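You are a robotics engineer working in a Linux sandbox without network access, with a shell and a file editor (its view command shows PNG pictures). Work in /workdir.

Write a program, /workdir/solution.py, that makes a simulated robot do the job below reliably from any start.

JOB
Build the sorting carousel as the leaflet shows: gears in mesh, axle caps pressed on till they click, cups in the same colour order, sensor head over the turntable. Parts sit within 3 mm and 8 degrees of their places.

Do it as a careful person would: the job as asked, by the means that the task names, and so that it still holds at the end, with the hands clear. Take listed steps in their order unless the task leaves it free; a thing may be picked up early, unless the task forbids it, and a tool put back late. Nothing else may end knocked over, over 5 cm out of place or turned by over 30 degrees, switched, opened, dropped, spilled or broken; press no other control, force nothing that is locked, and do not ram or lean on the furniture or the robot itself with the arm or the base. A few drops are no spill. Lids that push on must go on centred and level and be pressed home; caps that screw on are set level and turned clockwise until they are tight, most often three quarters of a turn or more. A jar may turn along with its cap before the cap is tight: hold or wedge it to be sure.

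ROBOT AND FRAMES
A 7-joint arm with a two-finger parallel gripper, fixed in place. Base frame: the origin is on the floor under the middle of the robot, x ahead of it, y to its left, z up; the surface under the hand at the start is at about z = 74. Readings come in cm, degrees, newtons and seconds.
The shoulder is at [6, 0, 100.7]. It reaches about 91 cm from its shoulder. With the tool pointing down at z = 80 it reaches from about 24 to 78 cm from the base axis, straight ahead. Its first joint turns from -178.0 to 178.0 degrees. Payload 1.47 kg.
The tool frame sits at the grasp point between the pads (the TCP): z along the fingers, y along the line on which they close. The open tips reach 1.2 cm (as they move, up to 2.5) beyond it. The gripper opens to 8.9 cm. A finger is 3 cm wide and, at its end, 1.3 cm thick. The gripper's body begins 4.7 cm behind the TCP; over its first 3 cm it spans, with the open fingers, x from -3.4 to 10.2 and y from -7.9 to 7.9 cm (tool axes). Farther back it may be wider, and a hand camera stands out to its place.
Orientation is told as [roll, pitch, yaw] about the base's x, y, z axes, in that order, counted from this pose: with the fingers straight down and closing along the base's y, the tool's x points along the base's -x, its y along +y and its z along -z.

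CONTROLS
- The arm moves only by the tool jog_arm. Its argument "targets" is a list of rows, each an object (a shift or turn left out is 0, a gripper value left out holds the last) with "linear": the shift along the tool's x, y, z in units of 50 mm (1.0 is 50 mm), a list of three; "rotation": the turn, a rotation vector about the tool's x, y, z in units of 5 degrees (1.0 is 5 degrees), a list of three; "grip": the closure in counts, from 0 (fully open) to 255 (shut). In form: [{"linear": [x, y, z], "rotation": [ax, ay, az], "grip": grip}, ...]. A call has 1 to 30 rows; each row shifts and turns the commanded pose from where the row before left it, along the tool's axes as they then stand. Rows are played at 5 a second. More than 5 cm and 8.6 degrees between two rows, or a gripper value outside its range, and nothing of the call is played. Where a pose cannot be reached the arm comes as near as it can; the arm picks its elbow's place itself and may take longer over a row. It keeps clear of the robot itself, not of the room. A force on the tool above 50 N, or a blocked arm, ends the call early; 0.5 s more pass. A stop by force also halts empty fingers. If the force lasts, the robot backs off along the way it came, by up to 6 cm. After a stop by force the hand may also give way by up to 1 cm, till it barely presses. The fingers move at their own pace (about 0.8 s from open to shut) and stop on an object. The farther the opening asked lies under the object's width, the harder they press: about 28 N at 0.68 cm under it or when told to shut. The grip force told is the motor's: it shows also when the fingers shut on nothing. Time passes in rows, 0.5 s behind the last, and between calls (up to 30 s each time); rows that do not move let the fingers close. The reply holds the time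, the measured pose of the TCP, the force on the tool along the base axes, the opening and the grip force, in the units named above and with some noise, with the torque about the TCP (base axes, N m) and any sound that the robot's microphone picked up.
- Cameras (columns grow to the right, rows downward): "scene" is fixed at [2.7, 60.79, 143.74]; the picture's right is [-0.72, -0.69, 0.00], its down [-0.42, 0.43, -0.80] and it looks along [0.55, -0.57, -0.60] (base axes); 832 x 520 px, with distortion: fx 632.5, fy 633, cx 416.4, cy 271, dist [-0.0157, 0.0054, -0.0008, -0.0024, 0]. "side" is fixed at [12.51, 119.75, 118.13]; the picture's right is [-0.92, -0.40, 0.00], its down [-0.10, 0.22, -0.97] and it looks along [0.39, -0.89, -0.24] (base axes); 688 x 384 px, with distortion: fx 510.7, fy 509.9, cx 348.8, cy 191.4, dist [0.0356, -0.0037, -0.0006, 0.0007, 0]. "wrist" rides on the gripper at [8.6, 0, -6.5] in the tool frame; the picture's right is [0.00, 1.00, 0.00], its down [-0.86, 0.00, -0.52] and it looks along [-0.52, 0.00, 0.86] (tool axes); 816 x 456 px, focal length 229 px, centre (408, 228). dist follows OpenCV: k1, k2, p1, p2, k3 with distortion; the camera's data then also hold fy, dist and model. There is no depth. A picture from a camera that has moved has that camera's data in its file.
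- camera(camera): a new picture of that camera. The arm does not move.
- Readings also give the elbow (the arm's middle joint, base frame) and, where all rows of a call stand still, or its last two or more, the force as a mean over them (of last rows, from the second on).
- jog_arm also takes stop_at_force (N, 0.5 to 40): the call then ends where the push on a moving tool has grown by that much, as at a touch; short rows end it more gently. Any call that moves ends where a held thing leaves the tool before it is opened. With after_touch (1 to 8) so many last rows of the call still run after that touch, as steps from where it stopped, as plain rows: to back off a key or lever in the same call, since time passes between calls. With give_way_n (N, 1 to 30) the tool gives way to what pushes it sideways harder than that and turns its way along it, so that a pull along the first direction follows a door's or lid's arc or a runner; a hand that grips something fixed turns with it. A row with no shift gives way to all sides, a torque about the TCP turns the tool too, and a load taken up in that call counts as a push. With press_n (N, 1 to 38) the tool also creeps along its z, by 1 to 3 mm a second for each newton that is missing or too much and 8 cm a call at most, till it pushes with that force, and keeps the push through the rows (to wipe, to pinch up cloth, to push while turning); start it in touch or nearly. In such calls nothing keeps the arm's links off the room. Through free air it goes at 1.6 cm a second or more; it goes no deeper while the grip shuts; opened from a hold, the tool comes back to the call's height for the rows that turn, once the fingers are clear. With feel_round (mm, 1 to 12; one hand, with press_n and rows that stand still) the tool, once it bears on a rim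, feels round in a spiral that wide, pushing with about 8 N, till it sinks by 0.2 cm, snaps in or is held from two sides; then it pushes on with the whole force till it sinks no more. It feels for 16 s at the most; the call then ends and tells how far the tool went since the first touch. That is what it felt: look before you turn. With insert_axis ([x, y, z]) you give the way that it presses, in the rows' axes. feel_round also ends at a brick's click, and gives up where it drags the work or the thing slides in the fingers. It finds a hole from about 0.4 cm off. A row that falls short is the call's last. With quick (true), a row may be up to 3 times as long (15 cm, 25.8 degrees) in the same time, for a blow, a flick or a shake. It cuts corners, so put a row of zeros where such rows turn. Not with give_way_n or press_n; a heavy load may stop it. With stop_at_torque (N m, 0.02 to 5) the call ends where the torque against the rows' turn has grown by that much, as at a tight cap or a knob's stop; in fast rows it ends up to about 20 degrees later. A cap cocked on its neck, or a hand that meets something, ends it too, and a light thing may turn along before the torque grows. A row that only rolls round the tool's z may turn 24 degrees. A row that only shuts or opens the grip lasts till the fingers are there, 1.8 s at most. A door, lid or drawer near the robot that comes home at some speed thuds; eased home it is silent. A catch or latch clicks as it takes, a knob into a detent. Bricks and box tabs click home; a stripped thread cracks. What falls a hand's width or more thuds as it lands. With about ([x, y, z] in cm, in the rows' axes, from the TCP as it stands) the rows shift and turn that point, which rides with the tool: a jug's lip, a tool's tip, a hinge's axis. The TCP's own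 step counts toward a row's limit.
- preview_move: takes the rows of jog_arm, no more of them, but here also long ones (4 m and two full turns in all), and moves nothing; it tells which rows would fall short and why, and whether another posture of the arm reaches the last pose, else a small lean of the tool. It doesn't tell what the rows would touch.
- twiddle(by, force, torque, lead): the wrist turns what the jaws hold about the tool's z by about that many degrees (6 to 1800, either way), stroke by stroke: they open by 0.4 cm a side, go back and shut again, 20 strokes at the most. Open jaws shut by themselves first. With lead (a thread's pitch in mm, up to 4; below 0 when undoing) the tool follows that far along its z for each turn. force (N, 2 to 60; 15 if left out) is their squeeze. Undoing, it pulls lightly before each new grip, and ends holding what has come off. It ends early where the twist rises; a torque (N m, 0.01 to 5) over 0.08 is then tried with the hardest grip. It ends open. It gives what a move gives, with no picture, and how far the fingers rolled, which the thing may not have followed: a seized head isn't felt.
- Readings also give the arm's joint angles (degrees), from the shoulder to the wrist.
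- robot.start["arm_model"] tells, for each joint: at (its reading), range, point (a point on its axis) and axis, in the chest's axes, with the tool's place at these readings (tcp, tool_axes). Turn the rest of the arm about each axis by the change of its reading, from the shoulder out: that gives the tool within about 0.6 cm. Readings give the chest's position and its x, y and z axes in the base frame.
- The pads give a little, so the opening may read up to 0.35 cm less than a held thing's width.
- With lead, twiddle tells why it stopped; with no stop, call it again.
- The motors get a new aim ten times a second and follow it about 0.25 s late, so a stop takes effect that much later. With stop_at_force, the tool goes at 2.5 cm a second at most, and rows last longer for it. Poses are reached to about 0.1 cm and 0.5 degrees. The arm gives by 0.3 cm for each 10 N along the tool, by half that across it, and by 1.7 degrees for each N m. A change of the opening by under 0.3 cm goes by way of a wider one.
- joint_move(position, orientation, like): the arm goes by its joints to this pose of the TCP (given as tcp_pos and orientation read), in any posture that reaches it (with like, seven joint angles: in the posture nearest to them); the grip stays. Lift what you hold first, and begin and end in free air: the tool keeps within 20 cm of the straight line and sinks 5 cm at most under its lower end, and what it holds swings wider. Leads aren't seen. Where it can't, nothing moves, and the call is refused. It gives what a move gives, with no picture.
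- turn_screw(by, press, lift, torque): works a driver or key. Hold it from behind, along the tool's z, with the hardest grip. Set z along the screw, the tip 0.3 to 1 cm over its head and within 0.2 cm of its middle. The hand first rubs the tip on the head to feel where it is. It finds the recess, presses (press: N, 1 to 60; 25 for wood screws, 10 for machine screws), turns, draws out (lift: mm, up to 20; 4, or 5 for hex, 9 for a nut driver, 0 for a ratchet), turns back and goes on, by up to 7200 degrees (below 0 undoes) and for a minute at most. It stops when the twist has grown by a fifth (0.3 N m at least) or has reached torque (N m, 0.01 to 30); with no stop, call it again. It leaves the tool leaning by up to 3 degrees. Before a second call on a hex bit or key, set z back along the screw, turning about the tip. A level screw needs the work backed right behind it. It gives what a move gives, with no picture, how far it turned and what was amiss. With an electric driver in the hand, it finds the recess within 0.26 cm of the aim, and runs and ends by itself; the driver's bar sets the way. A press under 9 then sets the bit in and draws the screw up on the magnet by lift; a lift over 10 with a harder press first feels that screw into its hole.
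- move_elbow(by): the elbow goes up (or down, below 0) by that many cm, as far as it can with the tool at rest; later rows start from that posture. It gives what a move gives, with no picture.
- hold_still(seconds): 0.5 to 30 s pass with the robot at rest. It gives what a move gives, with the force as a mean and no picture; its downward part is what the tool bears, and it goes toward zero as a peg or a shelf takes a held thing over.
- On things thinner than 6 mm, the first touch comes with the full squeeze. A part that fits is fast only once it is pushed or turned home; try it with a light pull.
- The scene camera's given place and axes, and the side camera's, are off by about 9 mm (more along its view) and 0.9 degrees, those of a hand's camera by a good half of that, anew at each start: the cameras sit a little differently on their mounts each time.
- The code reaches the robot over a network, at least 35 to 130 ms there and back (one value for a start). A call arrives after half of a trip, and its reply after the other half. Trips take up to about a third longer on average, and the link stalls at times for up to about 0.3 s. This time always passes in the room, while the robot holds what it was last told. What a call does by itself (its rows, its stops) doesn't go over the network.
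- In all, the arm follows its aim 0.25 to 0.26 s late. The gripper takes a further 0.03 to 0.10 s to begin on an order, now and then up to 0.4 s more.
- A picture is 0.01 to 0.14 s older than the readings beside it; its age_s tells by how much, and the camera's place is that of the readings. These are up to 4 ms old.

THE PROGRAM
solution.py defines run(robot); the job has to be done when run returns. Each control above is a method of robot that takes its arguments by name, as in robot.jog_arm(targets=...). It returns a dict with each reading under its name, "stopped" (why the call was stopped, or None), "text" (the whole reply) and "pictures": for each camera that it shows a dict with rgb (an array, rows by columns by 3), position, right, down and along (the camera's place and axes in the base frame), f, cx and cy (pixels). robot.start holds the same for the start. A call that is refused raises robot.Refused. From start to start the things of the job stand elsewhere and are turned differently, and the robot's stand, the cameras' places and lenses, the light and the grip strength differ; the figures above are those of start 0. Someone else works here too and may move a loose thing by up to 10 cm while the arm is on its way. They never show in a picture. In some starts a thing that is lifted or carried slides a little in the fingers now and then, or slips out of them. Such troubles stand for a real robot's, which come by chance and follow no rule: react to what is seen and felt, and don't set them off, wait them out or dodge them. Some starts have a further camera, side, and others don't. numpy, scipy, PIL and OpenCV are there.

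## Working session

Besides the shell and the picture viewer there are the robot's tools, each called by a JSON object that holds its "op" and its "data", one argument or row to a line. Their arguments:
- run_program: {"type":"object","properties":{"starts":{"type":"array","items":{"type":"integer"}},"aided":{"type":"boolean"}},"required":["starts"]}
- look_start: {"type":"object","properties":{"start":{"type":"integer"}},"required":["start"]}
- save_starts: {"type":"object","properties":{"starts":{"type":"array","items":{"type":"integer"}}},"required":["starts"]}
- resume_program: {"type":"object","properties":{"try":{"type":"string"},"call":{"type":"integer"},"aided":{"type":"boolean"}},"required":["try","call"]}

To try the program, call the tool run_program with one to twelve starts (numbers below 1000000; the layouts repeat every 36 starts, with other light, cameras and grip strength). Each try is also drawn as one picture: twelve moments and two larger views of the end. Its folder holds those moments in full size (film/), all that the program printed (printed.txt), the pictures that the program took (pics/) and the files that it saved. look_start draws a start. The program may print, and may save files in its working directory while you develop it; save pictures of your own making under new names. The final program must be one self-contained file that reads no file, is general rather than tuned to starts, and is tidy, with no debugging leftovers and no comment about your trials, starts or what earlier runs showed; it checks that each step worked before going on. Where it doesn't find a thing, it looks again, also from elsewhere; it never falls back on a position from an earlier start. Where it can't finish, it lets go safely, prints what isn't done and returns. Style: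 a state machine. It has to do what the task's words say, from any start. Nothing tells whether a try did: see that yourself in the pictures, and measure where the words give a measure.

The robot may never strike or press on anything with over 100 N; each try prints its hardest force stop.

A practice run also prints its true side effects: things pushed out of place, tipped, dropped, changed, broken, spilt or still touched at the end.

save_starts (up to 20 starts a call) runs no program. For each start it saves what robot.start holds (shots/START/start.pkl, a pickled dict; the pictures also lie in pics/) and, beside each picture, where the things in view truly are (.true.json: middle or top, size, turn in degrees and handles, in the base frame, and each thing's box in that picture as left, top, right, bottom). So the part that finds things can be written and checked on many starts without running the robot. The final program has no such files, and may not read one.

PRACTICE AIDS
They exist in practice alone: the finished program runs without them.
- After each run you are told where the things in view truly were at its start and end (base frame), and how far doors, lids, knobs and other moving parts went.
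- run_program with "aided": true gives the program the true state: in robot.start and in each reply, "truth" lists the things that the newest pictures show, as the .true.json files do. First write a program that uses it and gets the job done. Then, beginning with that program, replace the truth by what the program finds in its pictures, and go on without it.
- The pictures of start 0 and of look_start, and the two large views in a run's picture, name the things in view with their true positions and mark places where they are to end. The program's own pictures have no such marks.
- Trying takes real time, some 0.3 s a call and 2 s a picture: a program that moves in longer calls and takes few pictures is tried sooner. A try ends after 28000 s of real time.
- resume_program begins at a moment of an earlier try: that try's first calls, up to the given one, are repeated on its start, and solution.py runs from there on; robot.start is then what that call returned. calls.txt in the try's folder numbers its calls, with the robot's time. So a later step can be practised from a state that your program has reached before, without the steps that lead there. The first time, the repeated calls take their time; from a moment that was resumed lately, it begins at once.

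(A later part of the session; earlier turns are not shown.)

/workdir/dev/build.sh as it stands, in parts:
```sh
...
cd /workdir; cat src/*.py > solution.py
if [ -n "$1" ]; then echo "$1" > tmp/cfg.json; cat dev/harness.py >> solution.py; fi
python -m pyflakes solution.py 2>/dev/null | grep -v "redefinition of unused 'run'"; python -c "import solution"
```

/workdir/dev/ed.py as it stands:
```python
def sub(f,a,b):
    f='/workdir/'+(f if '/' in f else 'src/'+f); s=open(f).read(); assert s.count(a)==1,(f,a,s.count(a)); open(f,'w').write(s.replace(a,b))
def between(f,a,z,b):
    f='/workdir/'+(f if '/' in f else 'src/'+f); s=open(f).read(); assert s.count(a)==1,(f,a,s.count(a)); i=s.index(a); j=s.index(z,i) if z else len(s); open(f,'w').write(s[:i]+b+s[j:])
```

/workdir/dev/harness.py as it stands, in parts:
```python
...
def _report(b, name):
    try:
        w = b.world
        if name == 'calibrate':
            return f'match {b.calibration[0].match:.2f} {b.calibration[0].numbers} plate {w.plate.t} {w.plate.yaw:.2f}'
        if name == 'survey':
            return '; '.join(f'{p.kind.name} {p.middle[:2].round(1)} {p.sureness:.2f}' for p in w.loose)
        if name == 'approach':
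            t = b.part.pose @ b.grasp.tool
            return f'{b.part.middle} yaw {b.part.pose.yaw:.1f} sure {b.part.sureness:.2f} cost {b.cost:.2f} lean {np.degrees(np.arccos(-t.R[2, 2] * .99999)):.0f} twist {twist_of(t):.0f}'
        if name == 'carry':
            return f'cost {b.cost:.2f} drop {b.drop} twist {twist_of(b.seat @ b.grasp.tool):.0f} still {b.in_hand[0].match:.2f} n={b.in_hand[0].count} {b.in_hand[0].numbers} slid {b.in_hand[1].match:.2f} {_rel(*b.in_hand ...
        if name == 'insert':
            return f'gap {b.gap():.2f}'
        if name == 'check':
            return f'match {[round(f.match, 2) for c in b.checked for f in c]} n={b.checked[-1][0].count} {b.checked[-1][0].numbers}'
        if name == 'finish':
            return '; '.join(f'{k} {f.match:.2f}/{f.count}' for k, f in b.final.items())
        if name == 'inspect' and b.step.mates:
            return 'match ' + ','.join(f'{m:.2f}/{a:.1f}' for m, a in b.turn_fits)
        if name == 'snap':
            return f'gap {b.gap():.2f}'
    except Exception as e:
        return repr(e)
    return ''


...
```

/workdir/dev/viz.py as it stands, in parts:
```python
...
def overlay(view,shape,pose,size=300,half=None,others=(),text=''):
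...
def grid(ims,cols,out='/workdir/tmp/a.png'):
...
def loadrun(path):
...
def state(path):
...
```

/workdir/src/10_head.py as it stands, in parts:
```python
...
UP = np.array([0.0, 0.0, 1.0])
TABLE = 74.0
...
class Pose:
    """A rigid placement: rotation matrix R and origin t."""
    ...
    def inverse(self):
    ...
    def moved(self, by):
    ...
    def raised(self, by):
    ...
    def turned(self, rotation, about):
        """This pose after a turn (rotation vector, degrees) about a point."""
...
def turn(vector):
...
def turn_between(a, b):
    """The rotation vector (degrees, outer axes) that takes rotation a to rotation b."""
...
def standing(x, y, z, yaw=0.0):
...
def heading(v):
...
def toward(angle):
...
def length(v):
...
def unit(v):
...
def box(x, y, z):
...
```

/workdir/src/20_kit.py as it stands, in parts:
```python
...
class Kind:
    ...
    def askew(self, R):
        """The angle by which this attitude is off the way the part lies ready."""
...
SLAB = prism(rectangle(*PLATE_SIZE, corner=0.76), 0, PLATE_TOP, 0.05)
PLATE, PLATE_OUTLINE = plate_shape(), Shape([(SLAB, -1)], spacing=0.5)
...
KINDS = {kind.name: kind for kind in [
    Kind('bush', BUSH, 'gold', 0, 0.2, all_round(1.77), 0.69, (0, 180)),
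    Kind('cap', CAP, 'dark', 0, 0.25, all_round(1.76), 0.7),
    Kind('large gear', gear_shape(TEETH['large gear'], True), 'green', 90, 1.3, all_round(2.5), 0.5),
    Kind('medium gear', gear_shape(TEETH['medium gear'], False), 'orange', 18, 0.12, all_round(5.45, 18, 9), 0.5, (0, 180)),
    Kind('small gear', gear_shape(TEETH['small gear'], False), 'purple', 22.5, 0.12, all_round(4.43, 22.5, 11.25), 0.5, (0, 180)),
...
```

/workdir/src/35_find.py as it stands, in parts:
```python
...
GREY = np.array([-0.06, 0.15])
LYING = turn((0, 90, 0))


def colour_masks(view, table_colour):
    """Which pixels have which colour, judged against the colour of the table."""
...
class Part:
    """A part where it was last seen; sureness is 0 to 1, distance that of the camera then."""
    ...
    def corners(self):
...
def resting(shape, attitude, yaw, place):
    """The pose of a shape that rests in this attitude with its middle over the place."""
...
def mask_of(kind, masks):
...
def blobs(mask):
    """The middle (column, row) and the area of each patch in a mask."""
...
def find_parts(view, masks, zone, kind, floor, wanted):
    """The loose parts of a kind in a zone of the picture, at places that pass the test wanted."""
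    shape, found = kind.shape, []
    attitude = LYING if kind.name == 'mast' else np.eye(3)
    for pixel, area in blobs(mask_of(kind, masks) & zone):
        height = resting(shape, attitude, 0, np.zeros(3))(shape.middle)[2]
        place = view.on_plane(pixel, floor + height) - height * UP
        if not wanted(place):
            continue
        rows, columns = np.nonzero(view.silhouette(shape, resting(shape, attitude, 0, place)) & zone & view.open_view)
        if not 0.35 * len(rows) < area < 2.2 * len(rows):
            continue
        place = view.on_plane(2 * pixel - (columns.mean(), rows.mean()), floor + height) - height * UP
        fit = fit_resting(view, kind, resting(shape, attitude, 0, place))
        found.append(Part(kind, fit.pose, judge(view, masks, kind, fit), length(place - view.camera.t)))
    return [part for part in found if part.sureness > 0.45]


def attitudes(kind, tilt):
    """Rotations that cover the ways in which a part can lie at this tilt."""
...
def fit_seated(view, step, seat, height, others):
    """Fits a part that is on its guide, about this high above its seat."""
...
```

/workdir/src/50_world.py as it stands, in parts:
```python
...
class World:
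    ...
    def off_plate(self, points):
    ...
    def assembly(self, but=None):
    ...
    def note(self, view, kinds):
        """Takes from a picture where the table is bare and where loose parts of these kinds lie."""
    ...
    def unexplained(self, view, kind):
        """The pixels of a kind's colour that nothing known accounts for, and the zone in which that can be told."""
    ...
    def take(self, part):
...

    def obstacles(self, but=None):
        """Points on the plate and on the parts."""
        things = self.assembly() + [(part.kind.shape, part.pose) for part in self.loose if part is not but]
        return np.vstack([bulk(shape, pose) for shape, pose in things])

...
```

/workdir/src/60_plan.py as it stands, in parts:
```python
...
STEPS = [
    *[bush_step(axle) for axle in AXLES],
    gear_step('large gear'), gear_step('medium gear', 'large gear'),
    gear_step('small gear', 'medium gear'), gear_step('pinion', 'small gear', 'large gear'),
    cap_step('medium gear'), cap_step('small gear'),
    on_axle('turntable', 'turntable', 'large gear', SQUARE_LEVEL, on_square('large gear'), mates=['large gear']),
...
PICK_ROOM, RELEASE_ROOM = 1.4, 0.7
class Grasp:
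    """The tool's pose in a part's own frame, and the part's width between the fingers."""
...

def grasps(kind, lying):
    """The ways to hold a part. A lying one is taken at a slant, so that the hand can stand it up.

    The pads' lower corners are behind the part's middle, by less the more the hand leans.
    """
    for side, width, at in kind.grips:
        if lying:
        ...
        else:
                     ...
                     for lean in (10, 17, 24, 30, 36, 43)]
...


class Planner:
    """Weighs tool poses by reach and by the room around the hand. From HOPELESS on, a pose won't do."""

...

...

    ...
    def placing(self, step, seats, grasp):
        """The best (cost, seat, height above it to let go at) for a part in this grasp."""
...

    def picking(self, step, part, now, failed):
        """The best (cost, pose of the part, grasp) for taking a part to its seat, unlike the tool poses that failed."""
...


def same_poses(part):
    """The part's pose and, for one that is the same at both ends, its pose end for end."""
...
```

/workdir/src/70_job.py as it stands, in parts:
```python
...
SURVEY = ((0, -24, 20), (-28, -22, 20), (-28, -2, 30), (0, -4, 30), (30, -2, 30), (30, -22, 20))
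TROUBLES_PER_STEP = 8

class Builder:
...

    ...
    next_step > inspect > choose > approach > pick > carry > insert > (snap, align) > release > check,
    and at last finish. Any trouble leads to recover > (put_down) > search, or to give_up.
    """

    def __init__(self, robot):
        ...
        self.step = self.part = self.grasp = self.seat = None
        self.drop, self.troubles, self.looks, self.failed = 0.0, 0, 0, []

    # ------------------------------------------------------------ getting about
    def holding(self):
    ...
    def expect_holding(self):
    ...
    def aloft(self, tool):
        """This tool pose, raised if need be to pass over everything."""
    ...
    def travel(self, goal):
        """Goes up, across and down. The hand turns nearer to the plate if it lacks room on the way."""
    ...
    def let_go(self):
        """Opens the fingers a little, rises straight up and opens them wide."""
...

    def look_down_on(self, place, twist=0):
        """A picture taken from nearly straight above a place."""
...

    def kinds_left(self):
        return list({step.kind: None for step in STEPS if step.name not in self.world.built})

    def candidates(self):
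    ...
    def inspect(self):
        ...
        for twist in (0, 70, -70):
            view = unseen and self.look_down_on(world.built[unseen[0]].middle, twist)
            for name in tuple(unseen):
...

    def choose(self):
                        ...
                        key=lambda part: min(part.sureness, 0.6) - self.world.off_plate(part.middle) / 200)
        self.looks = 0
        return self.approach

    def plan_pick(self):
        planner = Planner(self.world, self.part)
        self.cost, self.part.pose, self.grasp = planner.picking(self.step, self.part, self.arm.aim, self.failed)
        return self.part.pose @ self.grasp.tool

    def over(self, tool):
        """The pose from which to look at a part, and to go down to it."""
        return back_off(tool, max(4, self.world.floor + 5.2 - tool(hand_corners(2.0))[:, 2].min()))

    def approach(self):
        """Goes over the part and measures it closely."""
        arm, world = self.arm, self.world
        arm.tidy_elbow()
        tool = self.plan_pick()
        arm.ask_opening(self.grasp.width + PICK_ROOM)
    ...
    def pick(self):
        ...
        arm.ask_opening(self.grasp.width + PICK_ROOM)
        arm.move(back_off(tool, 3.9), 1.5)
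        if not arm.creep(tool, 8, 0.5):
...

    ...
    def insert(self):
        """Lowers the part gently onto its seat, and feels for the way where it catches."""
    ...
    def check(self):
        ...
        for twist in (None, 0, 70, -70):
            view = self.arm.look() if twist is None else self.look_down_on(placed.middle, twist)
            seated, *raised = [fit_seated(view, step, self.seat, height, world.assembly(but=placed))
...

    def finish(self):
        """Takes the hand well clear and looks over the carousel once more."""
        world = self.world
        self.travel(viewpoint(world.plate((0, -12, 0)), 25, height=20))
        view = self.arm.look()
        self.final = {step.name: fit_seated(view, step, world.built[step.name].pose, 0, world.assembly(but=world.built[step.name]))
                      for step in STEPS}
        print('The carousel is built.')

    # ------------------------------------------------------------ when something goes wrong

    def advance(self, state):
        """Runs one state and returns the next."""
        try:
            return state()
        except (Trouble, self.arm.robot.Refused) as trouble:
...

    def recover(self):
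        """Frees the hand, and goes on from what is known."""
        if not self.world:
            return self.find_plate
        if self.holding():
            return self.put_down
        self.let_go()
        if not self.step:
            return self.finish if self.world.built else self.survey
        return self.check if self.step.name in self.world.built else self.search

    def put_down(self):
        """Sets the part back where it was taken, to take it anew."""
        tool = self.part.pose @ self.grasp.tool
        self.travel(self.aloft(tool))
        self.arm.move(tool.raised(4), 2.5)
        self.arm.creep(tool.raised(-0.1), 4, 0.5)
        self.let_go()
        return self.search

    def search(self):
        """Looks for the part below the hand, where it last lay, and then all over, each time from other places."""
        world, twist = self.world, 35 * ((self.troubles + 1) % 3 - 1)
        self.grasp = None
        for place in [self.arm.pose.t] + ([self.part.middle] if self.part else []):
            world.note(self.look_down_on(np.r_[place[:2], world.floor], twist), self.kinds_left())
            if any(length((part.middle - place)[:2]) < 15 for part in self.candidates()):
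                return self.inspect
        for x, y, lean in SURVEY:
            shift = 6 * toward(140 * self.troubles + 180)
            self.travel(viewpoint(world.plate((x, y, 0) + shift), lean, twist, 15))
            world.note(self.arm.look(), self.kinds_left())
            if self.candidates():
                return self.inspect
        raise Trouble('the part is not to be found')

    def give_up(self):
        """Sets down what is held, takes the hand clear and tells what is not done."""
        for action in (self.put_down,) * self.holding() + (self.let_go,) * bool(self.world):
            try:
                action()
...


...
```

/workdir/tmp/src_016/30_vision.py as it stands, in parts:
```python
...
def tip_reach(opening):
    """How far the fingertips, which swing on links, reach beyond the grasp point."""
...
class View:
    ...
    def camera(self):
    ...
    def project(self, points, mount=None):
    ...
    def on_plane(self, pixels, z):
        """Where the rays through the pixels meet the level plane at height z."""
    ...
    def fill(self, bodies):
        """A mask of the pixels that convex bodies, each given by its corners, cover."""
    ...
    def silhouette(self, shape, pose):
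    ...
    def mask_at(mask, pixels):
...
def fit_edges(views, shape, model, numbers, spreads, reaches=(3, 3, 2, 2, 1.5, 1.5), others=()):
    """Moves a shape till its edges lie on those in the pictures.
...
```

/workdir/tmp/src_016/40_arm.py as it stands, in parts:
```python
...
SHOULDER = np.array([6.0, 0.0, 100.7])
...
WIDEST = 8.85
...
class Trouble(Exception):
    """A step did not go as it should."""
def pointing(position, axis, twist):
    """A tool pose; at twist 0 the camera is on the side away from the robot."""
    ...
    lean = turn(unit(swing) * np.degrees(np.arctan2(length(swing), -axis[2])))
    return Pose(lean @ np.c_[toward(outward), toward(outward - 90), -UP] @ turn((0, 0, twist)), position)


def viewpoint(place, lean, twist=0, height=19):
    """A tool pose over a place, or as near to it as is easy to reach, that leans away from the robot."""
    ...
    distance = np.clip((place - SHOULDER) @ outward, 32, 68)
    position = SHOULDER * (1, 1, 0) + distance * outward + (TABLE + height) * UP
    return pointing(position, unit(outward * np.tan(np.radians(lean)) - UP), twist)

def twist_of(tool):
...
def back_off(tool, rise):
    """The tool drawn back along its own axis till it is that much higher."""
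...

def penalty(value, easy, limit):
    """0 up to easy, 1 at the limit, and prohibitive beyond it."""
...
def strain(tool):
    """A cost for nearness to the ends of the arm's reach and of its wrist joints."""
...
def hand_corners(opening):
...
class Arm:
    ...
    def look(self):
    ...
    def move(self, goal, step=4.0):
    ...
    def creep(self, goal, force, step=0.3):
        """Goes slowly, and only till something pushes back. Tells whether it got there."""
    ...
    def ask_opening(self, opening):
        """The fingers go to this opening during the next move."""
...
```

View /workdir/tmp/a.png

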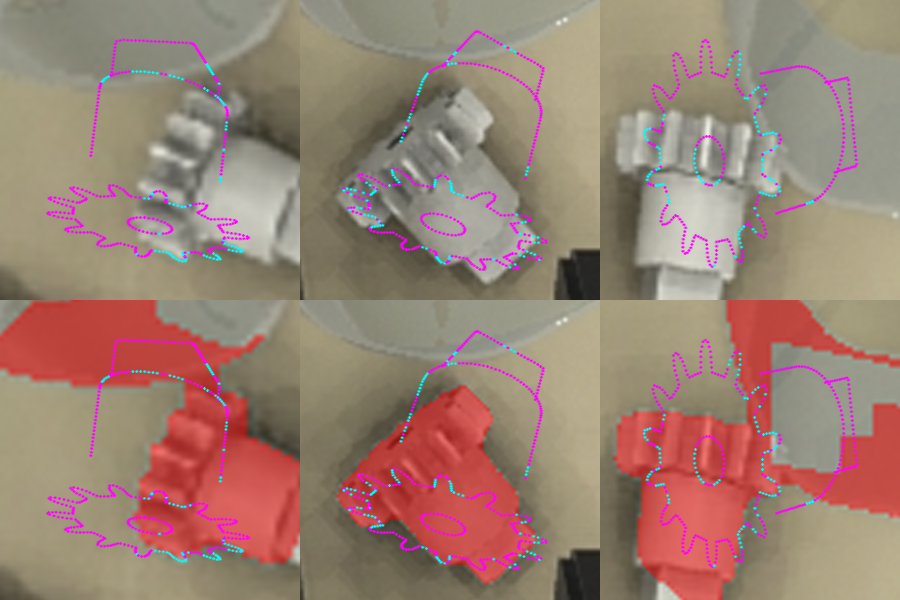

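```bash
cd /workdir && python - <<'E'
import sys; sys.path.insert(0,'dev')
from ed import *
between('35_find.py','def attitudes(kind','def fit_turn','''def attitudes(kind, tilt):
    """Rotations that cover the ways in which a part can lie at this tilt."""
    spins = np.arange(0, kind.period or 1, 360 if kind.pitch else 20 if kind.period == 360 else 45)
    count = max(1, round(24 * np.sin(np.radians(tilt))))
    return [turn((0, 0, 360 * k / count)) @ turn((0, tilt, 0)) @ turn((0, 0, spin)) for k in range(count) for spin in spins]


def standing_out(view, patches, shape, pose, shifts):
    """How well a shape's silhouette, moved by each of the pixel shifts, stands out in a map of patches (-1 to 1)."""
    inside = view.silhouette(shape, pose)
    ring = cv2.dilate(inside, np.ones((9, 9))) - inside
    if not inside.any() or not ring.any():
        return np.zeros(len(shifts))
    (x, y, w, h), pad = cv2.boundingRect(ring), abs(shifts).max()
    inside, ring = inside[y:y + h, x:x + w], ring[y:y + h, x:x + w]
    window = cv2.warpAffine(patches, np.float32([[1, 0, pad - x], [0, 1, pad - y]]), (w + 2 * pad, h + 2 * pad))
    scores = cv2.matchTemplate(window, np.float32(inside / inside.sum() - ring / ring.sum()) / 2, cv2.TM_CCORR)
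    return scores[pad + shifts[:, 1], pad + shifts[:, 0]]


def place_by_patches(views, patches, shape, rotations, place, reach):
    """For each rotation the score and the pose at which a shape, within reach of a place, best covers the patches."""
    places = place + box(*[np.linspace(-reach, reach, 17)] * 3)
    shifts = [np.clip(view.project(places) - view.project(place), -150, 150).round().astype(int) for view in views]
    found = []
    for R in rotations:
        pose = Pose(R, place - R @ shape.middle)
        scores = np.mean([standing_out(view, patch, shape, pose, shift) for view, patch, shift in zip(views, patches, shifts)], 0)
        scores -= pose(shape.corners)[:, 2].min() + places[:, 2] - place[2] < TABLE - 0.2 - reach / 8
        found.append((scores.max(), pose.moved(places[scores.argmax()] - place)))
    return sorted(found, key=lambda option: -option[0])


def fit_fallen(views, patches, kind, place, others):
    """The part, lying any way up near a place, that best explains the edges and the patches of its colour."""
    shape, still = kind.shape, np.zeros((1, 2), int)
    bands = [attitudes(kind, tilt) for tilt in range(0, 181 if kind.rests == (0,) else 91, 15)]
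    every = sum(bands, [])
    for reach in (4, 2):
        place = place_by_patches(views, patches, shape, every[::1 + len(every) // 150], place, reach)[0][1](shape.middle)

    def refined(start):
        def model(n):
            return (start @ standing(0, 0, 0, n[6])).turned(n[3:6], start(shape.middle)).moved(n[:3]), None

        fit = fit_edges(views, shape, model, np.zeros(7), (0.5, 0.5, 0.5, 10, 10, 10, 10), (4, 3, 3, 2, 2, 1.5, 1.5), others)
        colour = np.mean([standing_out(view, patch, shape, fit.pose, still) for view, patch in zip(views, patches)])
        part = Part(kind, fit.pose, fit.match * min(1, colour / 0.7), length(place - views[0].camera.t))
        part.info = (fit.match, fit.count, colour)
        return part

    spins = np.arange(3) * kind.pitch / 3 if kind.pitch else [0]
    found = [refined(pose @ standing(0, 0, 0, spin)) for band in bands
             for _, pose in place_by_patches(views, patches, shape, band, place, 1)[:2] for spin in spins]
    fit_fallen.found = found
    return max(found, key=lambda part: part.sureness)


''')
between('50_world.py','    def unexplained','    @staticmethod\n    def is_gone','''    def unexplained(self, view, kind):
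        """A map of a kind's colour: 1 where nothing known accounts for it, -1 where it is absent, 0 where there is no telling."""
        cells = self.plate.inverse()(view.on_plane(view.pixels, self.floor))[..., 1::-1] - (self.YS[0], self.XS[0])
        alike = [part.corners for part in (*self.loose, *self.built.values()) if part.kind.colour == kind.colour]
        known = cv2.dilate(view.fill(alike + [self.plate(SLAB)] * (kind.colour == 'dark')), np.ones((5, 5)))
        new = view.mask_at(self.bare.reshape(len(self.XS), -1), cells) & (known == 0)
        return np.where(mask_of(kind, colour_masks(view, self.table_colour)), new, -1.0 * view.open_view).astype(np.float32)

''')
E
dev/build.sh '{}' && python - <<'E'
import sys,time; sys.path.insert(0,'/workdir/dev')
from viz import *
b=state('/workdir/runs/015_start18/s135.pkl')
vs=[loadrun(f'/workdir/runs/015_start18/v{n}.pkl') for n in (139,153,169)]
k=KINDS['pinion']
t=time.time()
p=fit_fallen(vs,[b.world.unexplained(v,k) for v in vs],k,np.array([79,-40,75.]),[])
print(time.time()-t,p.sureness,p.middle,k.askew(p.pose.R),p.corners[:,2].min(),p.info)
for q in sorted(fit_fallen.found,key=lambda q:-q.sureness)[:8]: print(round(q.sureness,2),round(k.askew(q.pose.R)),np.round(q.info,2),q.middle)
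ims=[overlay(v,k.shape,p.pose) for v in vs]
grid(ims,3)
E
```

```text
12.335119724273682 0.6821766561514195 [ 79.963 -40.996  75.567] 110.80447494888449 74.04560755278055 (0.6821766561514195, 1268, np.float32(0.7630163))
0.68 111 [   0.68 1268.      0.76] [ 79.963 -40.996  75.567]
0.67 111 [   0.67 1269.      0.75] [ 79.964 -40.999  75.493]
0.65 110 [   0.65 1255.      0.76] [ 79.961 -40.983  75.551]
0.65 110 [   0.65 1242.      0.76] [ 79.959 -40.986  75.539]
0.65 112 [   0.65 1274.      0.75] [ 79.966 -40.993  75.486]
0.64 111 [   0.64 1244.      0.76] [ 79.952 -40.988  75.515]
0.61 118 [   0.61 1022.      0.76] [ 79.944 -40.947  75.708]
0.6 117 [   0.6  1067.      0.77] [ 79.955 -40.977  75.635]
```

View /workdir/tmp/a.png

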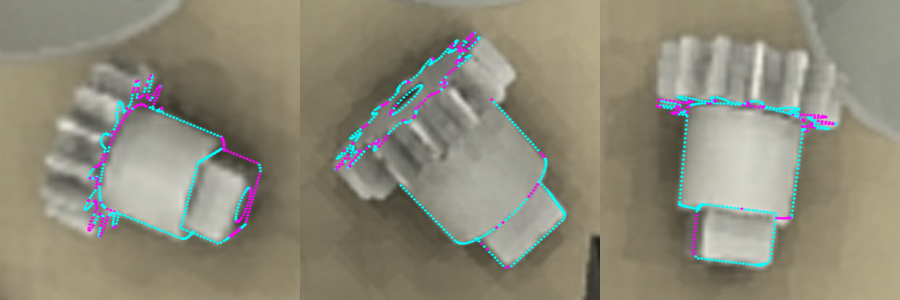

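```bash
cd /workdir && python - <<'E'
import sys; sys.path.insert(0,'dev')
from ed import *
# ---- arm helpers
sub('40_arm.py','''def viewpoint(place''','''def leaning(side, lean):
    """A tool attitude with the camera toward a side; as the fingers lean that way, the camera rises."""
    return np.c_[toward(side), toward(side - 90), -UP] @ turn((0, lean, 0))


def reaching(position, lean, twist):
    """A tool pose that leans away from the robot."""
    return pointing(position, leaning(heading(position - SHOULDER), lean)[:, 2], twist)


def viewpoint(place''')
sub('40_arm.py','''    position = SHOULDER * (1, 1, 0) + distance * outward + (TABLE + height) * UP
    return pointing(position, unit(outward * np.tan(np.radians(lean)) - UP), twist)''','''    return reaching(SHOULDER * (1, 1, 0) + distance * outward + (TABLE + height) * UP, lean, twist)''')
sub('40_arm.py','''    return Pose(lean @ np.c_[toward(outward), toward(outward - 90), -UP] @ turn((0, 0, twist)), position)''','''    return Pose(lean @ leaning(outward, 0) @ turn((0, 0, twist)), position)''')
sub('40_arm.py','''def penalty(value''','''def above(tool, rise):
    """The tool raised by so much in the plane between its fingers."""
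    way = UP - tool.R[2, 1] * tool.R[:, 1]
    return tool.moved(way * rise / way[2])


def penalty(value''')
# ---- world
sub('50_world.py','''    @staticmethod
    def is_gone''','''    def suspects(self, view, kind):
        """The places, nearest first, at which a picture shows what may be a part of this kind that isn't known."""
        known = [part.middle for part in self.loose if part.kind is kind]
        self.note(view, [kind])
        for part in tuple(self.loose):
            if part.kind is kind and all(length(part.middle - old) > 1 for old in known):
                self.take(part)
        places = []
        for pixel, area in blobs(self.unexplained(view, kind) > 0):
            place = view.on_plane(pixel, self.floor + 1.5)
            whole = view.silhouette(kind.shape, resting(kind.shape, turn((0, kind.rests[0], 0)), 0, place - 1.5 * UP))
            if area > 0.25 * whole.sum() and length(place - view.camera.t) < 45:
                places.append(place)
        return sorted(places, key=lambda place: length(place - view.tool.t))

    @staticmethod
    def is_gone''')
sub('50_world.py','''    def obstacles(self''','''    def free_spots(self):
        """Places on the table within easy reach, and how far each is from anything else or from the table's edge."""
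        taken = cKDTree(np.vstack([self.cells[~self.bare], self.obstacles()])[:, :2])
        spots = self.cells.reshape(len(self.XS), -1, 3)[::3, ::3].reshape(-1, 3)
        spots = spots[abs(length((spots - SHOULDER)[:, :2]) - 53) < 13]
        return spots, taken.query(spots[:, :2])[0]

    def obstacles(self''')
sub('35_find.py','''    attitude = LYING if kind.name == 'mast' else np.eye(3)
''','''    attitude = turn((0, kind.rests[0], 0))
''')
sub('35_find.py','''LYING = turn((0, 90, 0))
''','')
# ---- planner
between('60_plan.py','def grasps(kind, lying):','class Planner:','''def grasps(kind):
    """The ways to hold a part that lies ready. The mast is taken at a slant, so that the hand can stand it up.

    The pads' lower corners are behind the part's middle, by less the more the hand leans.
    """
    for side, width, at in kind.grips:
        if kind.name == 'mast':
            ways = [(lean, width / 2 - 0.2, abs(lean + 45) / 50) for lean in (-35, -45, -55)]
        else:
            ways = [(0, 1.5 + off, off ** 2) for off in (0, -0.65, 0.65, -0.95, 0.95)]
            ways += [(lean, 0.25 / np.tan(np.radians(lean)), lean / 25 + (lean / 25) ** 2)
                     for lean in (10, 17, 24, 30, 36, 43)]
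        for lean, behind, cost in ways:
            R, corner = leaning(side, lean), np.array([*at, kind.hold]) - behind * toward(side)
            yield Grasp(Pose(R, corner - R @ (-1.5, 0, tip_reach(width))), width, cost + width / 20)


def waist_grasps(kind):
    """The ways to take a fallen part across its waist, from any direction and with any spot of the pads."""
    for (side, width, at), lean in itertools.product(kind.girths if kind.waist else (), range(0, 360, 12)):
        R = leaning(side, lean)
        for off, depth in itertools.product((0, -0.5, 0.5, -0.9, 0.9), (0.3, 0.6, 1.1)):
            tool = Pose(R, (*at, kind.waist) - R @ (off, 0, tip_reach(width) - depth))
            yield Grasp(tool, width, off ** 2 + 0.3 / depth + width / 20)


def setting(kind, grasp):
    """The best (cost, lean, height of the tool) for setting a part on the table, the right way up or nearer to it."""
    hand, options = hand_corners(grasp.width), []
    for lean in (-26, -18, -10, 0, 10, 17, 24, 30, 36, 45, 52, 58):
        tool = Pose(leaning(0, lean))
        part = tool @ grasp.tool.inverse()
        foot = part(kind.shape.corners)[:, 2].min()
        lowest = min(foot, tool(hand)[:, 2].min() - 0.1)
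        options.append((kind.askew(part.R) / 15 + 2 * (foot - lowest), lean, -lowest))
    return min(options)


''')
between('60_plan.py','    def picking(self','def same_poses','''    def parking(self, kind, grasp):
        """The tool's pose for setting a part down on a free spot of the table."""
        _, lean, height = setting(kind, grasp)
        spots, room = self.world.free_spots()
        room -= length(kind.shape.corners - kind.shape.middle).max()
        middle, options = grasp.tool.inverse()(kind.shape.middle), []
        for k, twist in itertools.product(np.argsort(-room)[:60], (0, -30, 30, -60, 60)):
            R = leaning(heading(spots[k] - SHOULDER) + twist, lean)
            tool = Pose(R, spots[k] - R @ middle * (1, 1, 0) + height * UP)
            cost = self.cost(tool, grasp.width + RELEASE_ROOM) + 2 * penalty(-room[k], -7, -1) + abs(twist) / 100
            options.append((cost + self.world.off_plate(spots[k]) / 50, tool))
        return min(options, key=lambda option: option[0])[1]

    def picking(self, part, ways, onward, now, failed):
        """The best (cost, pose of the part, grasp) of the ways to take a part, unlike the tool poses that failed.

        onward(grasp) is the cost of what is to be done with the part.
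        """
        options = []
        for pose, grasp in itertools.product(same_poses(part), ways):
            tool = pose @ grasp.tool
            slant = abs(tool.R[2, 1])
            if slant < 0.4 and tool.R[2, 2] < -0.48 and tool(hand_corners(grasp.width))[:, 2].min() > TABLE + 0.08:
                cost = grasp.cost + 5 * slant + abs(twist_of(tool) - twist_of(now)) / 400
                cost += 2 * sum(length(tool.t - old.t) < 2 and abs(tool.R[:, 1] @ old.R[:, 1]) > 0.85 for old in failed)
                options.append((cost, pose, grasp))
        best = (np.inf, part.pose, None)
        for cost, pose, grasp in sorted(options, key=lambda option: option[0]):
            tool, opening = pose @ grasp.tool, min(grasp.width + PICK_ROOM, WIDEST)
            if cost < best[0]:
                cost += self.cost(tool, opening)
            if cost < best[0]:
                cost += 0.3 * self.cost(back_off(tool, 5), opening) + onward(grasp)
            if cost < best[0]:
                best = (cost, pose, grasp)
        return best


''')
# ---- states
sub('70_job.py','''Any trouble leads to recover > (put_down) > search, or to give_up.''','''Trouble leads to recover > (put_down) > search > scan > examine, from there by
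    rescue > pick > put_down > search if the part has fallen over, and after too many tries to give_up.''')
sub('70_job.py','''        self.drop, self.troubles, self.looks, self.failed = 0.0, 0, 0, []
''','''        self.drop, self.troubles, self.looks, self.fallen = 0.0, 0, 0, False
        self.failed, self.lookouts, self.suspects, self.examined, self.reviewed = [], [], [], [], []
''')
between('70_job.py','    def look_down_on(self','    def kinds_left','''    def lookout(self, place, twist=0, back=5):
        """A tool pose low over a place, which leans or rises as far as the reach and the room make it.

        The farther it stands back, the more squarely the camera looks down.
        """
        planner, options = Planner(self.world), []
        for lean, rise in itertools.product((0, 15, 30, 45), (0, 6, 14)):
            tool = back_off(reaching(place, lean, twist), max(7, self.world.ceiling - place[2]) + rise)
            tool = self.aloft(tool.moved(-back * tool.R[:, 0]))
            options.append((planner.cost(tool, WIDEST) + lean / 20 + rise / 4, tool))
        return min(options, key=lambda option: option[0])[1]

    def look_from(self, tool):
        self.arm.ask_opening(WIDEST)
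        self.travel(tool)
        return self.arm.look()

''')
sub('70_job.py','''self.look_down_on(world.built[unseen[0]].middle, twist)''','''self.look_from(self.lookout(world.built[unseen[0]].middle, twist))''')
sub('70_job.py','''self.look_down_on(placed.middle, twist)''','''self.look_from(self.lookout(placed.middle, twist))''')
between('70_job.py','    def plan_pick(self):','    def over(self','''    def plan_pick(self):
        """Chooses the grasp, with a view to the part's seat or to setting a fallen part right. Gives the tool's pose."""
        planner, step, kind = Planner(self.world, self.part), self.step, self.step.kind
        ways, seats = [*grasps(kind), *waist_grasps(kind)] if self.fallen else grasps(kind), step.seats(self.world)

        def onward(grasp):
            return (setting(kind, grasp) if self.fallen else planner.placing(step, seats, grasp))[0]

        self.cost, self.part.pose, self.grasp = planner.picking(self.part, ways, onward, self.arm.aim, self.failed)
        if self.cost > 7 * Planner.HOPELESS:
            raise Trouble('the part is out of reach')
        return self.part.pose @ self.grasp.tool

''')
sub('70_job.py','''        self.looks = 0
        return self.approach

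    def plan_pick''','''        self.looks, self.fallen = 0, False
        return self.approach

    def plan_pick''')
sub('70_job.py','''        arm.move(back_off(tool, 3.9), 1.5)''','''        arm.move(above(tool, 3.9), 1.5)''')
sub('70_job.py','''        self.looks = 0
        return self.carry
''','''        self.looks = 0
        return self.put_down if self.fallen else self.carry
''')
between('70_job.py','    def finish(self):','    # ------------------------------------------------------------ when something','''    def finish(self):
        """Takes the hand well clear and looks once more at the parts that no cap holds."""
        world = self.world
        view = self.look_from(viewpoint(world.plate((0, -12, 0)), 25, height=20))
        self.final = {}
        for step in STEPS[-6:]:
            placed = world.built[step.name]
            fit = self.final[step.name] = fit_seated(view, step, placed.pose, 0, world.assembly(but=placed))
            if fit.match < 0.4 and step.name not in self.reviewed:
                self.reviewed.append(step.name)
                self.step, self.seat = step, placed.pose
                return self.check
        print('The carousel is built.')

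''')
between('70_job.py','    def recover(self):','    def give_up(self):','''    def recover(self):
        """Frees the hand, and goes on from what is known."""
        if not self.world:
            return self.find_plate
        if self.holding():
            return self.put_down
        self.let_go()
        if not self.step:
            return self.finish if self.world.built else self.survey
        if self.step.name in self.world.built:
            return self.check
        return self.inspect if not self.part and self.candidates() else self.search

    def put_down(self):
        """Sets the part on a free spot, to take it anew."""
        tool = Planner(self.world).parking(self.step.kind, self.grasp)
        self.travel(self.aloft(tool))
        self.expect_holding()
        self.arm.move(tool.raised(3), 2.5)
        self.arm.creep(tool.raised(-0.05), 4, 0.5)
        self.let_go()
        return self.search

    def search(self):
        """Lists where to look for the part: below the hand, where it last lay, and all over, each time a little differently."""
        world, twist = self.world, 35 * ((self.troubles + 1) % 3 - 1)
        places = [self.arm.pose.t]
        if self.part:
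            world.take(self.part)
            places.append(self.part.middle)
        self.lookouts = [self.lookout(np.r_[place[:2], world.floor], twist) for place in places]
        shift = 6 * toward(140 * self.troubles + 180)
        self.lookouts += [viewpoint(world.plate((x, y, 0) + shift), lean, twist, 15) for x, y, lean in SURVEY]
        self.grasp, self.suspects, self.examined = None, [], []
        return self.scan

    def scan(self):
        """Looks from the next place on the list for something that may be the part."""
        self.suspects = [place for place in self.suspects if all(length(place - old) > 2.5 for old in self.examined)]
        if self.suspects:
            return self.examine
        if self.lookouts:
            self.suspects = self.world.suspects(self.look_from(self.lookouts.pop(0)), self.step.kind)
            return self.scan
        if self.candidates():
            return self.inspect
        raise Trouble('the part is not to be found')

    def examine(self):
        """Measures from three sides whether the part is at a suspected place, and how it lies there."""
        world, kind, place = self.world, self.step.kind, self.suspects[0]
        self.examined.append(place)
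        views = [self.look_from(self.lookout(place, twist, 0)) for twist in (-110, 0, 110)]
        part = self.examination = fit_fallen(views, [world.unexplained(view, kind) for view in views], kind, place, world.assembly())
        if part.sureness < 0.4:
            return self.scan
        seat = min(self.step.seats(world), key=lambda seat: length(turn_between(seat.R, part.pose.R)))
        if length(seat.t - part.pose.t) < 0.3 and length(turn_between(seat.R, part.pose.R)) < 20 and kind.name != 'cap':
            world.built[self.step.name] = Part(kind, seat)
            return self.next_step
        self.part = part
        self.fallen = kind.askew(part.pose.R) > 10 or part.corners[:, 2].min() > world.floor + 0.4
        if self.fallen:
            return self.rescue
        part.pose = part.pose.turned(turn_between(part.pose.R, lying_ready(kind, part.pose.R)), part.middle)
        part.pose = part.pose.raised(world.floor - part.corners[:, 2].min())
        world.loose.append(part)
        return self.inspect

    def rescue(self):
        """Goes over a part that has fallen over, or onto something, to take it to a free spot."""
        self.troubles += 1
        if self.troubles > TROUBLES_PER_STEP:
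            return self.give_up
        tool = self.plan_pick()
        self.arm.ask_opening(self.grasp.width + PICK_ROOM)
        self.travel(above(tool, 5))
        return self.pick

''')
sub('70_job.py','''        part.pose = part.pose.turned(turn_between(part.pose.R, lying_ready(kind, part.pose.R)), part.middle)
        part.pose = part.pose.raised(world.floor - part.corners[:, 2].min())
''','''        yaw = heading(part.pose.R[:, 2 if kind.name == 'mast' else 0])
        part.pose = resting(kind.shape, turn((0, kind.rests[0], 0)), yaw, np.r_[part.middle[:2], world.floor])
''')
sub('70_job.py','TROUBLES_PER_STEP = 8','TROUBLES_PER_STEP = 10')
sub('dev/harness.py','''        if name == 'insert':''','''        if name == 'examine':
            p = b.examination
            return f'sure {p.sureness:.2f} {np.round(p.info, 2)} at {p.middle} askew {p.kind.askew(p.pose.R):.0f} low {p.corners[:, 2].min() - TABLE:.2f}'
        if name == 'rescue':
            t = b.part.pose @ b.grasp.tool
            c, lean, h = setting(b.part.kind, b.grasp)
            return f'cost {b.cost:.2f} lean {np.degrees(np.arctan2(t.R[2, 0], -t.R[2, 2])):.0f} slant {t.R[2, 1]:.2f} twist {twist_of(t):.0f} put {c:.1f} lean {lean} askew {b.part.kind.askew(leaning(0, lean) @ b.grasp.tool.R.T):.0f}'
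        if name == 'scan':
            return ' '.join(str(p[:2].round(1)) for p in b.suspects)
        if name == 'insert':''')
E
dev/build.sh '{}'; cat dev/plan_all.py; python - <<'E'
import sys,time; sys.path.insert(0,'/workdir/dev')
from viz import *
b=state('/workdir/runs/015_start18/s135.pkl')
vs=[loadrun(f'/workdir/runs/015_start18/v{n}.pkl') for n in (139,153,169)]
k=KINDS['pinion']
for n in (137,139,141,143,145,147,149): print(n,b.world.suspects(loadrun(f'/workdir/runs/015_start18/v{n}.pkl'),k))
p=fit_fallen(vs,[b.world.unexplained(v,k) for v in vs],k,np.array([79,-40,75.]),[])
b.part,b.fallen=p,True
t0=time.time(); t=b.plan_pick(); print(time.time()-t0,S._report(b,'rescue'))
t0=time.time(); t=Planner(b.world).parking(k,b.grasp); print(time.time()-t0,t.t,twist_of(t))
t0=time.time()
for tw in (-110,0,110):
    t=b.lookout(p.middle,tw,0); print(t.t,t.R[:,2],(t@b.arm.mount).t,strain(t))
print(time.time()-t0)
E
```

```text
import sys,json,glob,time; sys.path.insert(0,'/workdir/dev')
from viz import *
NAMES={'brass bush':'bush','crank handle':'crank','square mast':'mast'}
def world_of(n):
    d=pickle.load(open(f'/workdir/shots/{n}/start.pkl','rb')); v=mkview(d['pictures']['wrist'],GIVEN_MOUNT)
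    T=list({tuple(t['centre']):t for f in glob.glob(f'/workdir/shots/{n}/pics/*.true.json') for t in json.load(open(f))['things']}.values())
    P=find_plate(v); f,m=calibrate([v],P); P=f.pose
    if (P.R[:,1]@(P.t-SHOULDER))<0: P=P@standing(0,0,0,180)
    v.mount=m; W=World(P,table_colour_around([v],P)); W.note(v,list(KINDS.values())); seen=W.loose
    # shift of the one-view estimate against the truth
    pairs=[(p.middle-t['centre'])[:2] for p in seen for t in T if p.kind.name==NAMES.get(t['name'],t['name'].replace(' sorting','')) and length((p.middle-t['centre'])[:2])<2.5 and W.off_plate(p.middle)<15]
    off=np.r_[np.median(pairs,0),0] if pairs else np.zeros(3)
    W.plate=P.moved(-off); W.loose=[Part(p.kind,p.pose.moved(-off)) for p in seen if p.kind.name=='cap' and p.sureness>.55]
    for t in T:
        k=KINDS[NAMES.get(t['name'],t['name'].replace(' sorting',''))]; c=np.r_[t['centre'][:2],TABLE]
        old=[p for p in seen if p.kind is k and length((p.middle-c)[:2])<2.5]
        if k.name=='mast': pose=resting(k.shape,LYING,t['yaw']+90*(t['size'][0]<5),c)
        else: pose=resting(k.shape,np.eye(3),old[0].pose.yaw if old else t['yaw'],c)
        W.loose.append(Part(k,pose))
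    W.bare[:]=W.bare|~W.seen&False
    return W
if __name__=='__main__':
  for n in map(int,sys.argv[1:]):
    W=world_of(n); now=viewpoint(W.plate.t,0); out=[]
    for st in STEPS:
        c=[p for p in W.loose if p.kind is st.kind]
        if not c: W.built[st.name]=Part(st.kind,st.seats(W)[0]); out.append(f'(no {st.kind.name})'); continue
        part=min(c,key=lambda p:W.off_plate(p.middle)); P=Planner(W,part); cost,pose,g=P.picking(st,part,now,[]); pc,seat,drop=P.placing(st,st.seats(W),g); tool=pose@g.tool
        if cost>4: out.append(f'{st.name} {cost:.1f} [place {pc:.1f} strain {strain(tool):.1f}/{strain(tool.raised(5)):.1f} obst {clearance(tool,g.width+PICK_ROOM,P.obstacles):.2f} surr {clearance(tool,g.width+PICK_ROOM,P.surroundings):.1f} lean {np.degrees(np.arccos(-tool.R[2,2]*.99999)):.0f} at {W.plate.inverse()(part.middle)[:2].round(0)} r {length((part.middle-SHOULDER)[:2]):.0f}]')
        W.take(part); W.built[st.name]=Part(st.kind,seat); now=seat@g.tool
    print(n,W.plate.t[:2].round(0),round(W.plate.yaw),'; '.join(out),flush=True)
137 [array([ 60.98 , -16.716,  75.5  ]), array([ 72.622, -16.568,  75.5  ])]
139 [array([ 81.564, -49.153,  75.5  ]), array([ 62.947, -16.977,  75.5  ]), array([ 87.266, -49.143,  75.5  ])]
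141 [array([ 24.587, -18.461,  75.5  ]), array([ 63.644, -19.299,  75.5  ]), array([60.379, -1.539, 75.5  ]), array([69.024,  1.704, 75.5  ])]
143 [array([45.04 , 40.371, 75.5  ]), array([ 26.577, -13.391,  75.5  ]), array([57.964, 40.558, 75.5  ]), array([44.86 , 45.975, 75.5  ]), array([49.205, 45.978, 75.5  ]), array([62.042, 42.607, 75.5  ]), array([57.954, 45.97 , 75.5  ])]
145 [array([66.163,  1.441, 75.5  ]), array([71.593, -5.424, 75.5  ]), array([40.23 , 22.074, 75.5  ]), array([ 59.689, -11.245,  75.5  ])]
147 [array([ 64.905, -21.728,  75.5  ]), array([60.428, -1.105, 75.5  ]), array([71.535, -1.33 , 75.5  ]), array([46.097,  4.683, 75.5  ]), array([87.003, -2.893, 75.5  ])]
149 [array([ 58.888, -20.998,  75.5  ]), array([ 80.681, -40.907,  75.5  ]), array([ 81.216, -49.66 ,  75.5  ]), array([ 89.529, -49.287,  75.5  ])]
1.241896152496338 cost 4.11 lean 51 slant -0.02 twist -29 put 2.3 lean -26 askew 34
1.3713328838348389 [ 52.367 -28.206  77.086] -1.0363154801336969e-14
[ 75.401 -38.467  88.101] [ 0.437 -0.242 -0.866] [ 74.499 -28.724  92.312] 9.97276008575699e-32
[ 75.401 -38.467  87.514] [ 0.437 -0.242 -0.866] [ 78.922 -40.714  97.313] 0.0
[ 75.401 -38.467  88.101] [ 0.437 -0.242 -0.866] [ 66.379 -42.509  92.069] 0.0
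0.6265993118286133
```

```bash
cd /workdir && python - <<'E'
import sys,time; sys.path.insert(0,'/workdir/dev')
from viz import *
b=state('/workdir/runs/015_start18/s135.pkl')
k=KINDS['pinion']; ims=[]
for n in (139,143,145,147):
    v=loadrun(f'/workdir/runs/015_start18/v{n}.pkl'); u=b.world.unexplained(v,k); im=v.rgb.copy(); im[u>0]=(255,0,0); im[(u==0)&v.open_view]=(0,0,255)
    ims.append(cv2.resize(im.astype(np.uint8)[:,:,::-1],None,fx=.8,fy=.8,interpolation=cv2.INTER_AREA))
grid(ims,2)
E
```

```text
(no output)
```

View /workdir/tmp/a.png

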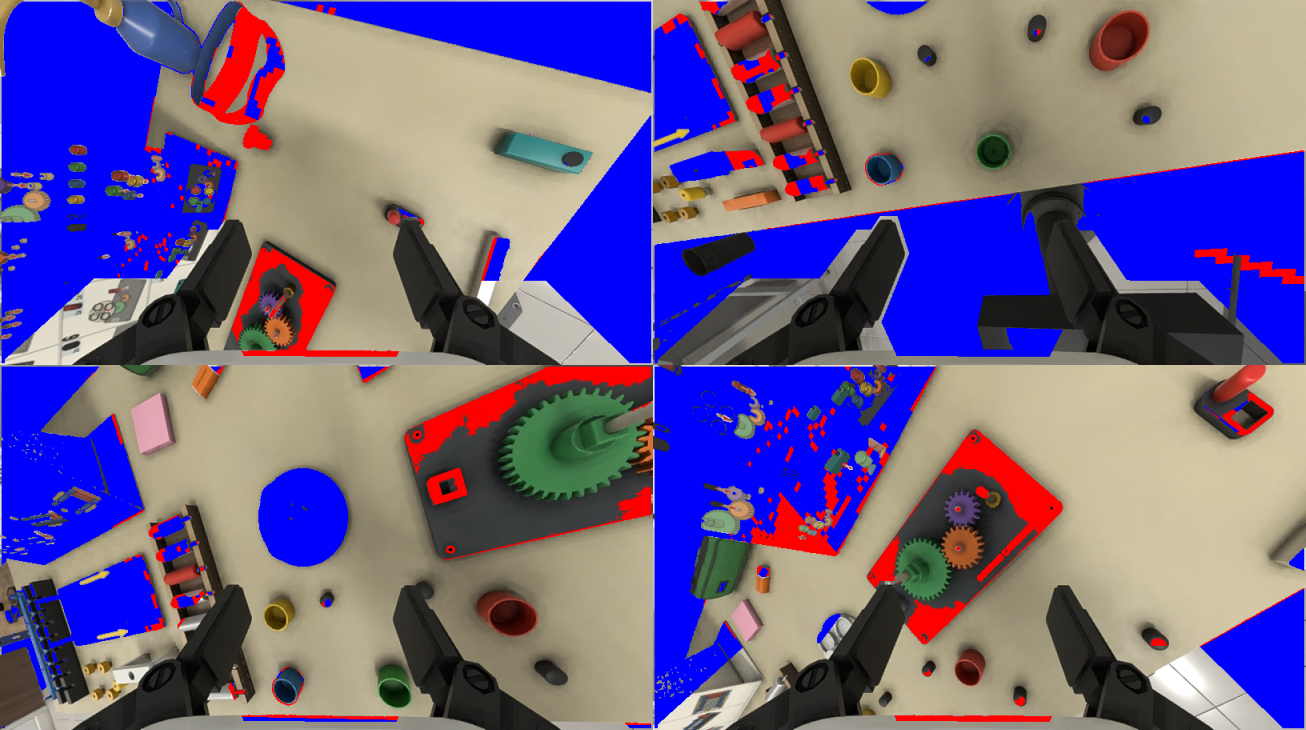

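```bash
cd /workdir && cat > dev/bright.py <<'E'
import sys,glob,re; sys.path.insert(0,'/workdir/dev')
from viz import *
for run in sys.argv[1:]:
    ss=sorted(glob.glob(f'/workdir/runs/{run}/s*.pkl')); out={}
    for f in sorted(glob.glob(f'/workdir/runs/{run}/v*.pkl'))[8::3]:
        n=f[-7:-4]; s=[x for x in ss if x[-7:-4]>=n]
        if not s: continue
        w=state(s[0]).world; v=loadrun(f); br=(np.log(v.smooth+3)-np.log(w.table_colour+3)).mean(-1)
        er=lambda m:(cv2.erode(m,np.ones((5,5)))>0)&v.open_view
        known=cv2.dilate(v.fill([p.corners for p in w.built.values()]+[w.plate(c.corners) for c in PLATE.solids[1:]]),np.ones((7,7)))
        m=er(v.fill([w.plate(SLAB)]))&(known==0)
        if m.sum()>3000 and v.opening>5: out.setdefault('plate',[]).append(np.percentile(br[m],[5,50,90]))
        for p in w.loose:
            if p.kind.colour in('pale','dark') and length(p.middle-v.camera.t)<30:
                m=er(v.silhouette(p.kind.shape,p.pose))
                if m.sum()>80: out.setdefault(p.kind.name,[]).append(np.percentile(br[m],[10,50,90]))
    print(run,'; '.join(f'{k} {np.median(a,0).round(2)} (median from {np.min(a,0)[1]:.2f} to {np.max(a,0)[1]:.2f})' for k,a in out.items() if k!='turntable'))
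E
python dev/bright.py 015_start1 015_start6 015_start7 015_start18 014_start3 014_start5
```

```text
Traceback (most recent call last):
  File "/workdir/dev/bright.py", line 12, in <module>
    if m.sum()>3000 and v.opening>5: out.setdefault('plate',[]).append(np.percentile(br[m],[5,50,90]))
                        ^^^^^^^^^
AttributeError: 'View' object has no attribute 'opening'
```

```bash
cd /workdir && sed -i 's/ and v.opening>5//' dev/bright.py && python dev/bright.py 015_start1 015_start6 015_start7 015_start18 014_start3 014_start5
```

```text
015_start1 plate [-1.45 -0.91 -0.69] (median from -1.26 to -0.68); cap [-1.95 -1.31 -0.92] (median from -1.47 to -0.84); mast [-0.53  0.15  0.23] (median from -0.21 to 0.52); pinion [-0.87 -0.42 -0.11] (median from -0.78 to -0.26); crank [-1.53 -1.07 -0.84] (median from -1.15 to -0.99)
015_start6 plate [-1.35 -0.88 -0.57] (median from -1.10 to -0.57); mast [-0.32  0.15  0.27] (median from -0.04 to 0.29); pinion [-0.79 -0.34  0.06] (median from -0.46 to -0.01); cap [-1.76 -1.15 -0.77] (median from -1.73 to -1.00); crank [-2.01 -1.15 -0.62] (median from -1.28 to -1.03)
015_start7 plate [-1.5  -1.   -0.71] (median from -1.23 to -0.61); mast [-0.62  0.16  0.3 ] (median from -0.13 to 0.43); pinion [-0.75 -0.31  0.08] (median from -0.43 to 0.02); cap [-1.86 -1.26 -0.57] (median from -1.63 to -0.90); crank [-2.08 -1.25 -0.61] (median from -1.25 to -1.10)
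015_start18 plate [-1.32 -0.78 -0.63] (median from -1.07 to -0.54); cap [-1.68 -1.07 -0.67] (median from -1.39 to -0.88); mast [-0.32  0.12  0.22] (median from -0.29 to 0.55); crank [-1.56 -0.98 -0.51] (median from -1.19 to -0.61); pinion [-0.57 -0.09  0.27] (median from -0.24 to 0.09)
014_start3 plate [-1.49 -0.92 -0.66] (median from -1.31 to -0.60); cap [-1.88 -1.3  -0.76] (median from -1.72 to -0.82); mast [-0.53  0.34  0.64] (median from -0.21 to 0.72); pinion [-0.6  -0.25  0.32] (median from -0.28 to 0.10)
014_start5 plate [-1.4  -0.92 -0.69] (median from -1.28 to -0.72); pinion [-0.82 -0.41  0.08] (median from -0.76 to -0.35); cap [-1.8  -1.14 -0.46] (median from -1.71 to -0.95); mast [-0.65  0.13  0.26] (median from -0.40 to 0.56); crank [-2.53 -1.48 -0.6 ] (median from -1.48 to -1.48)
```

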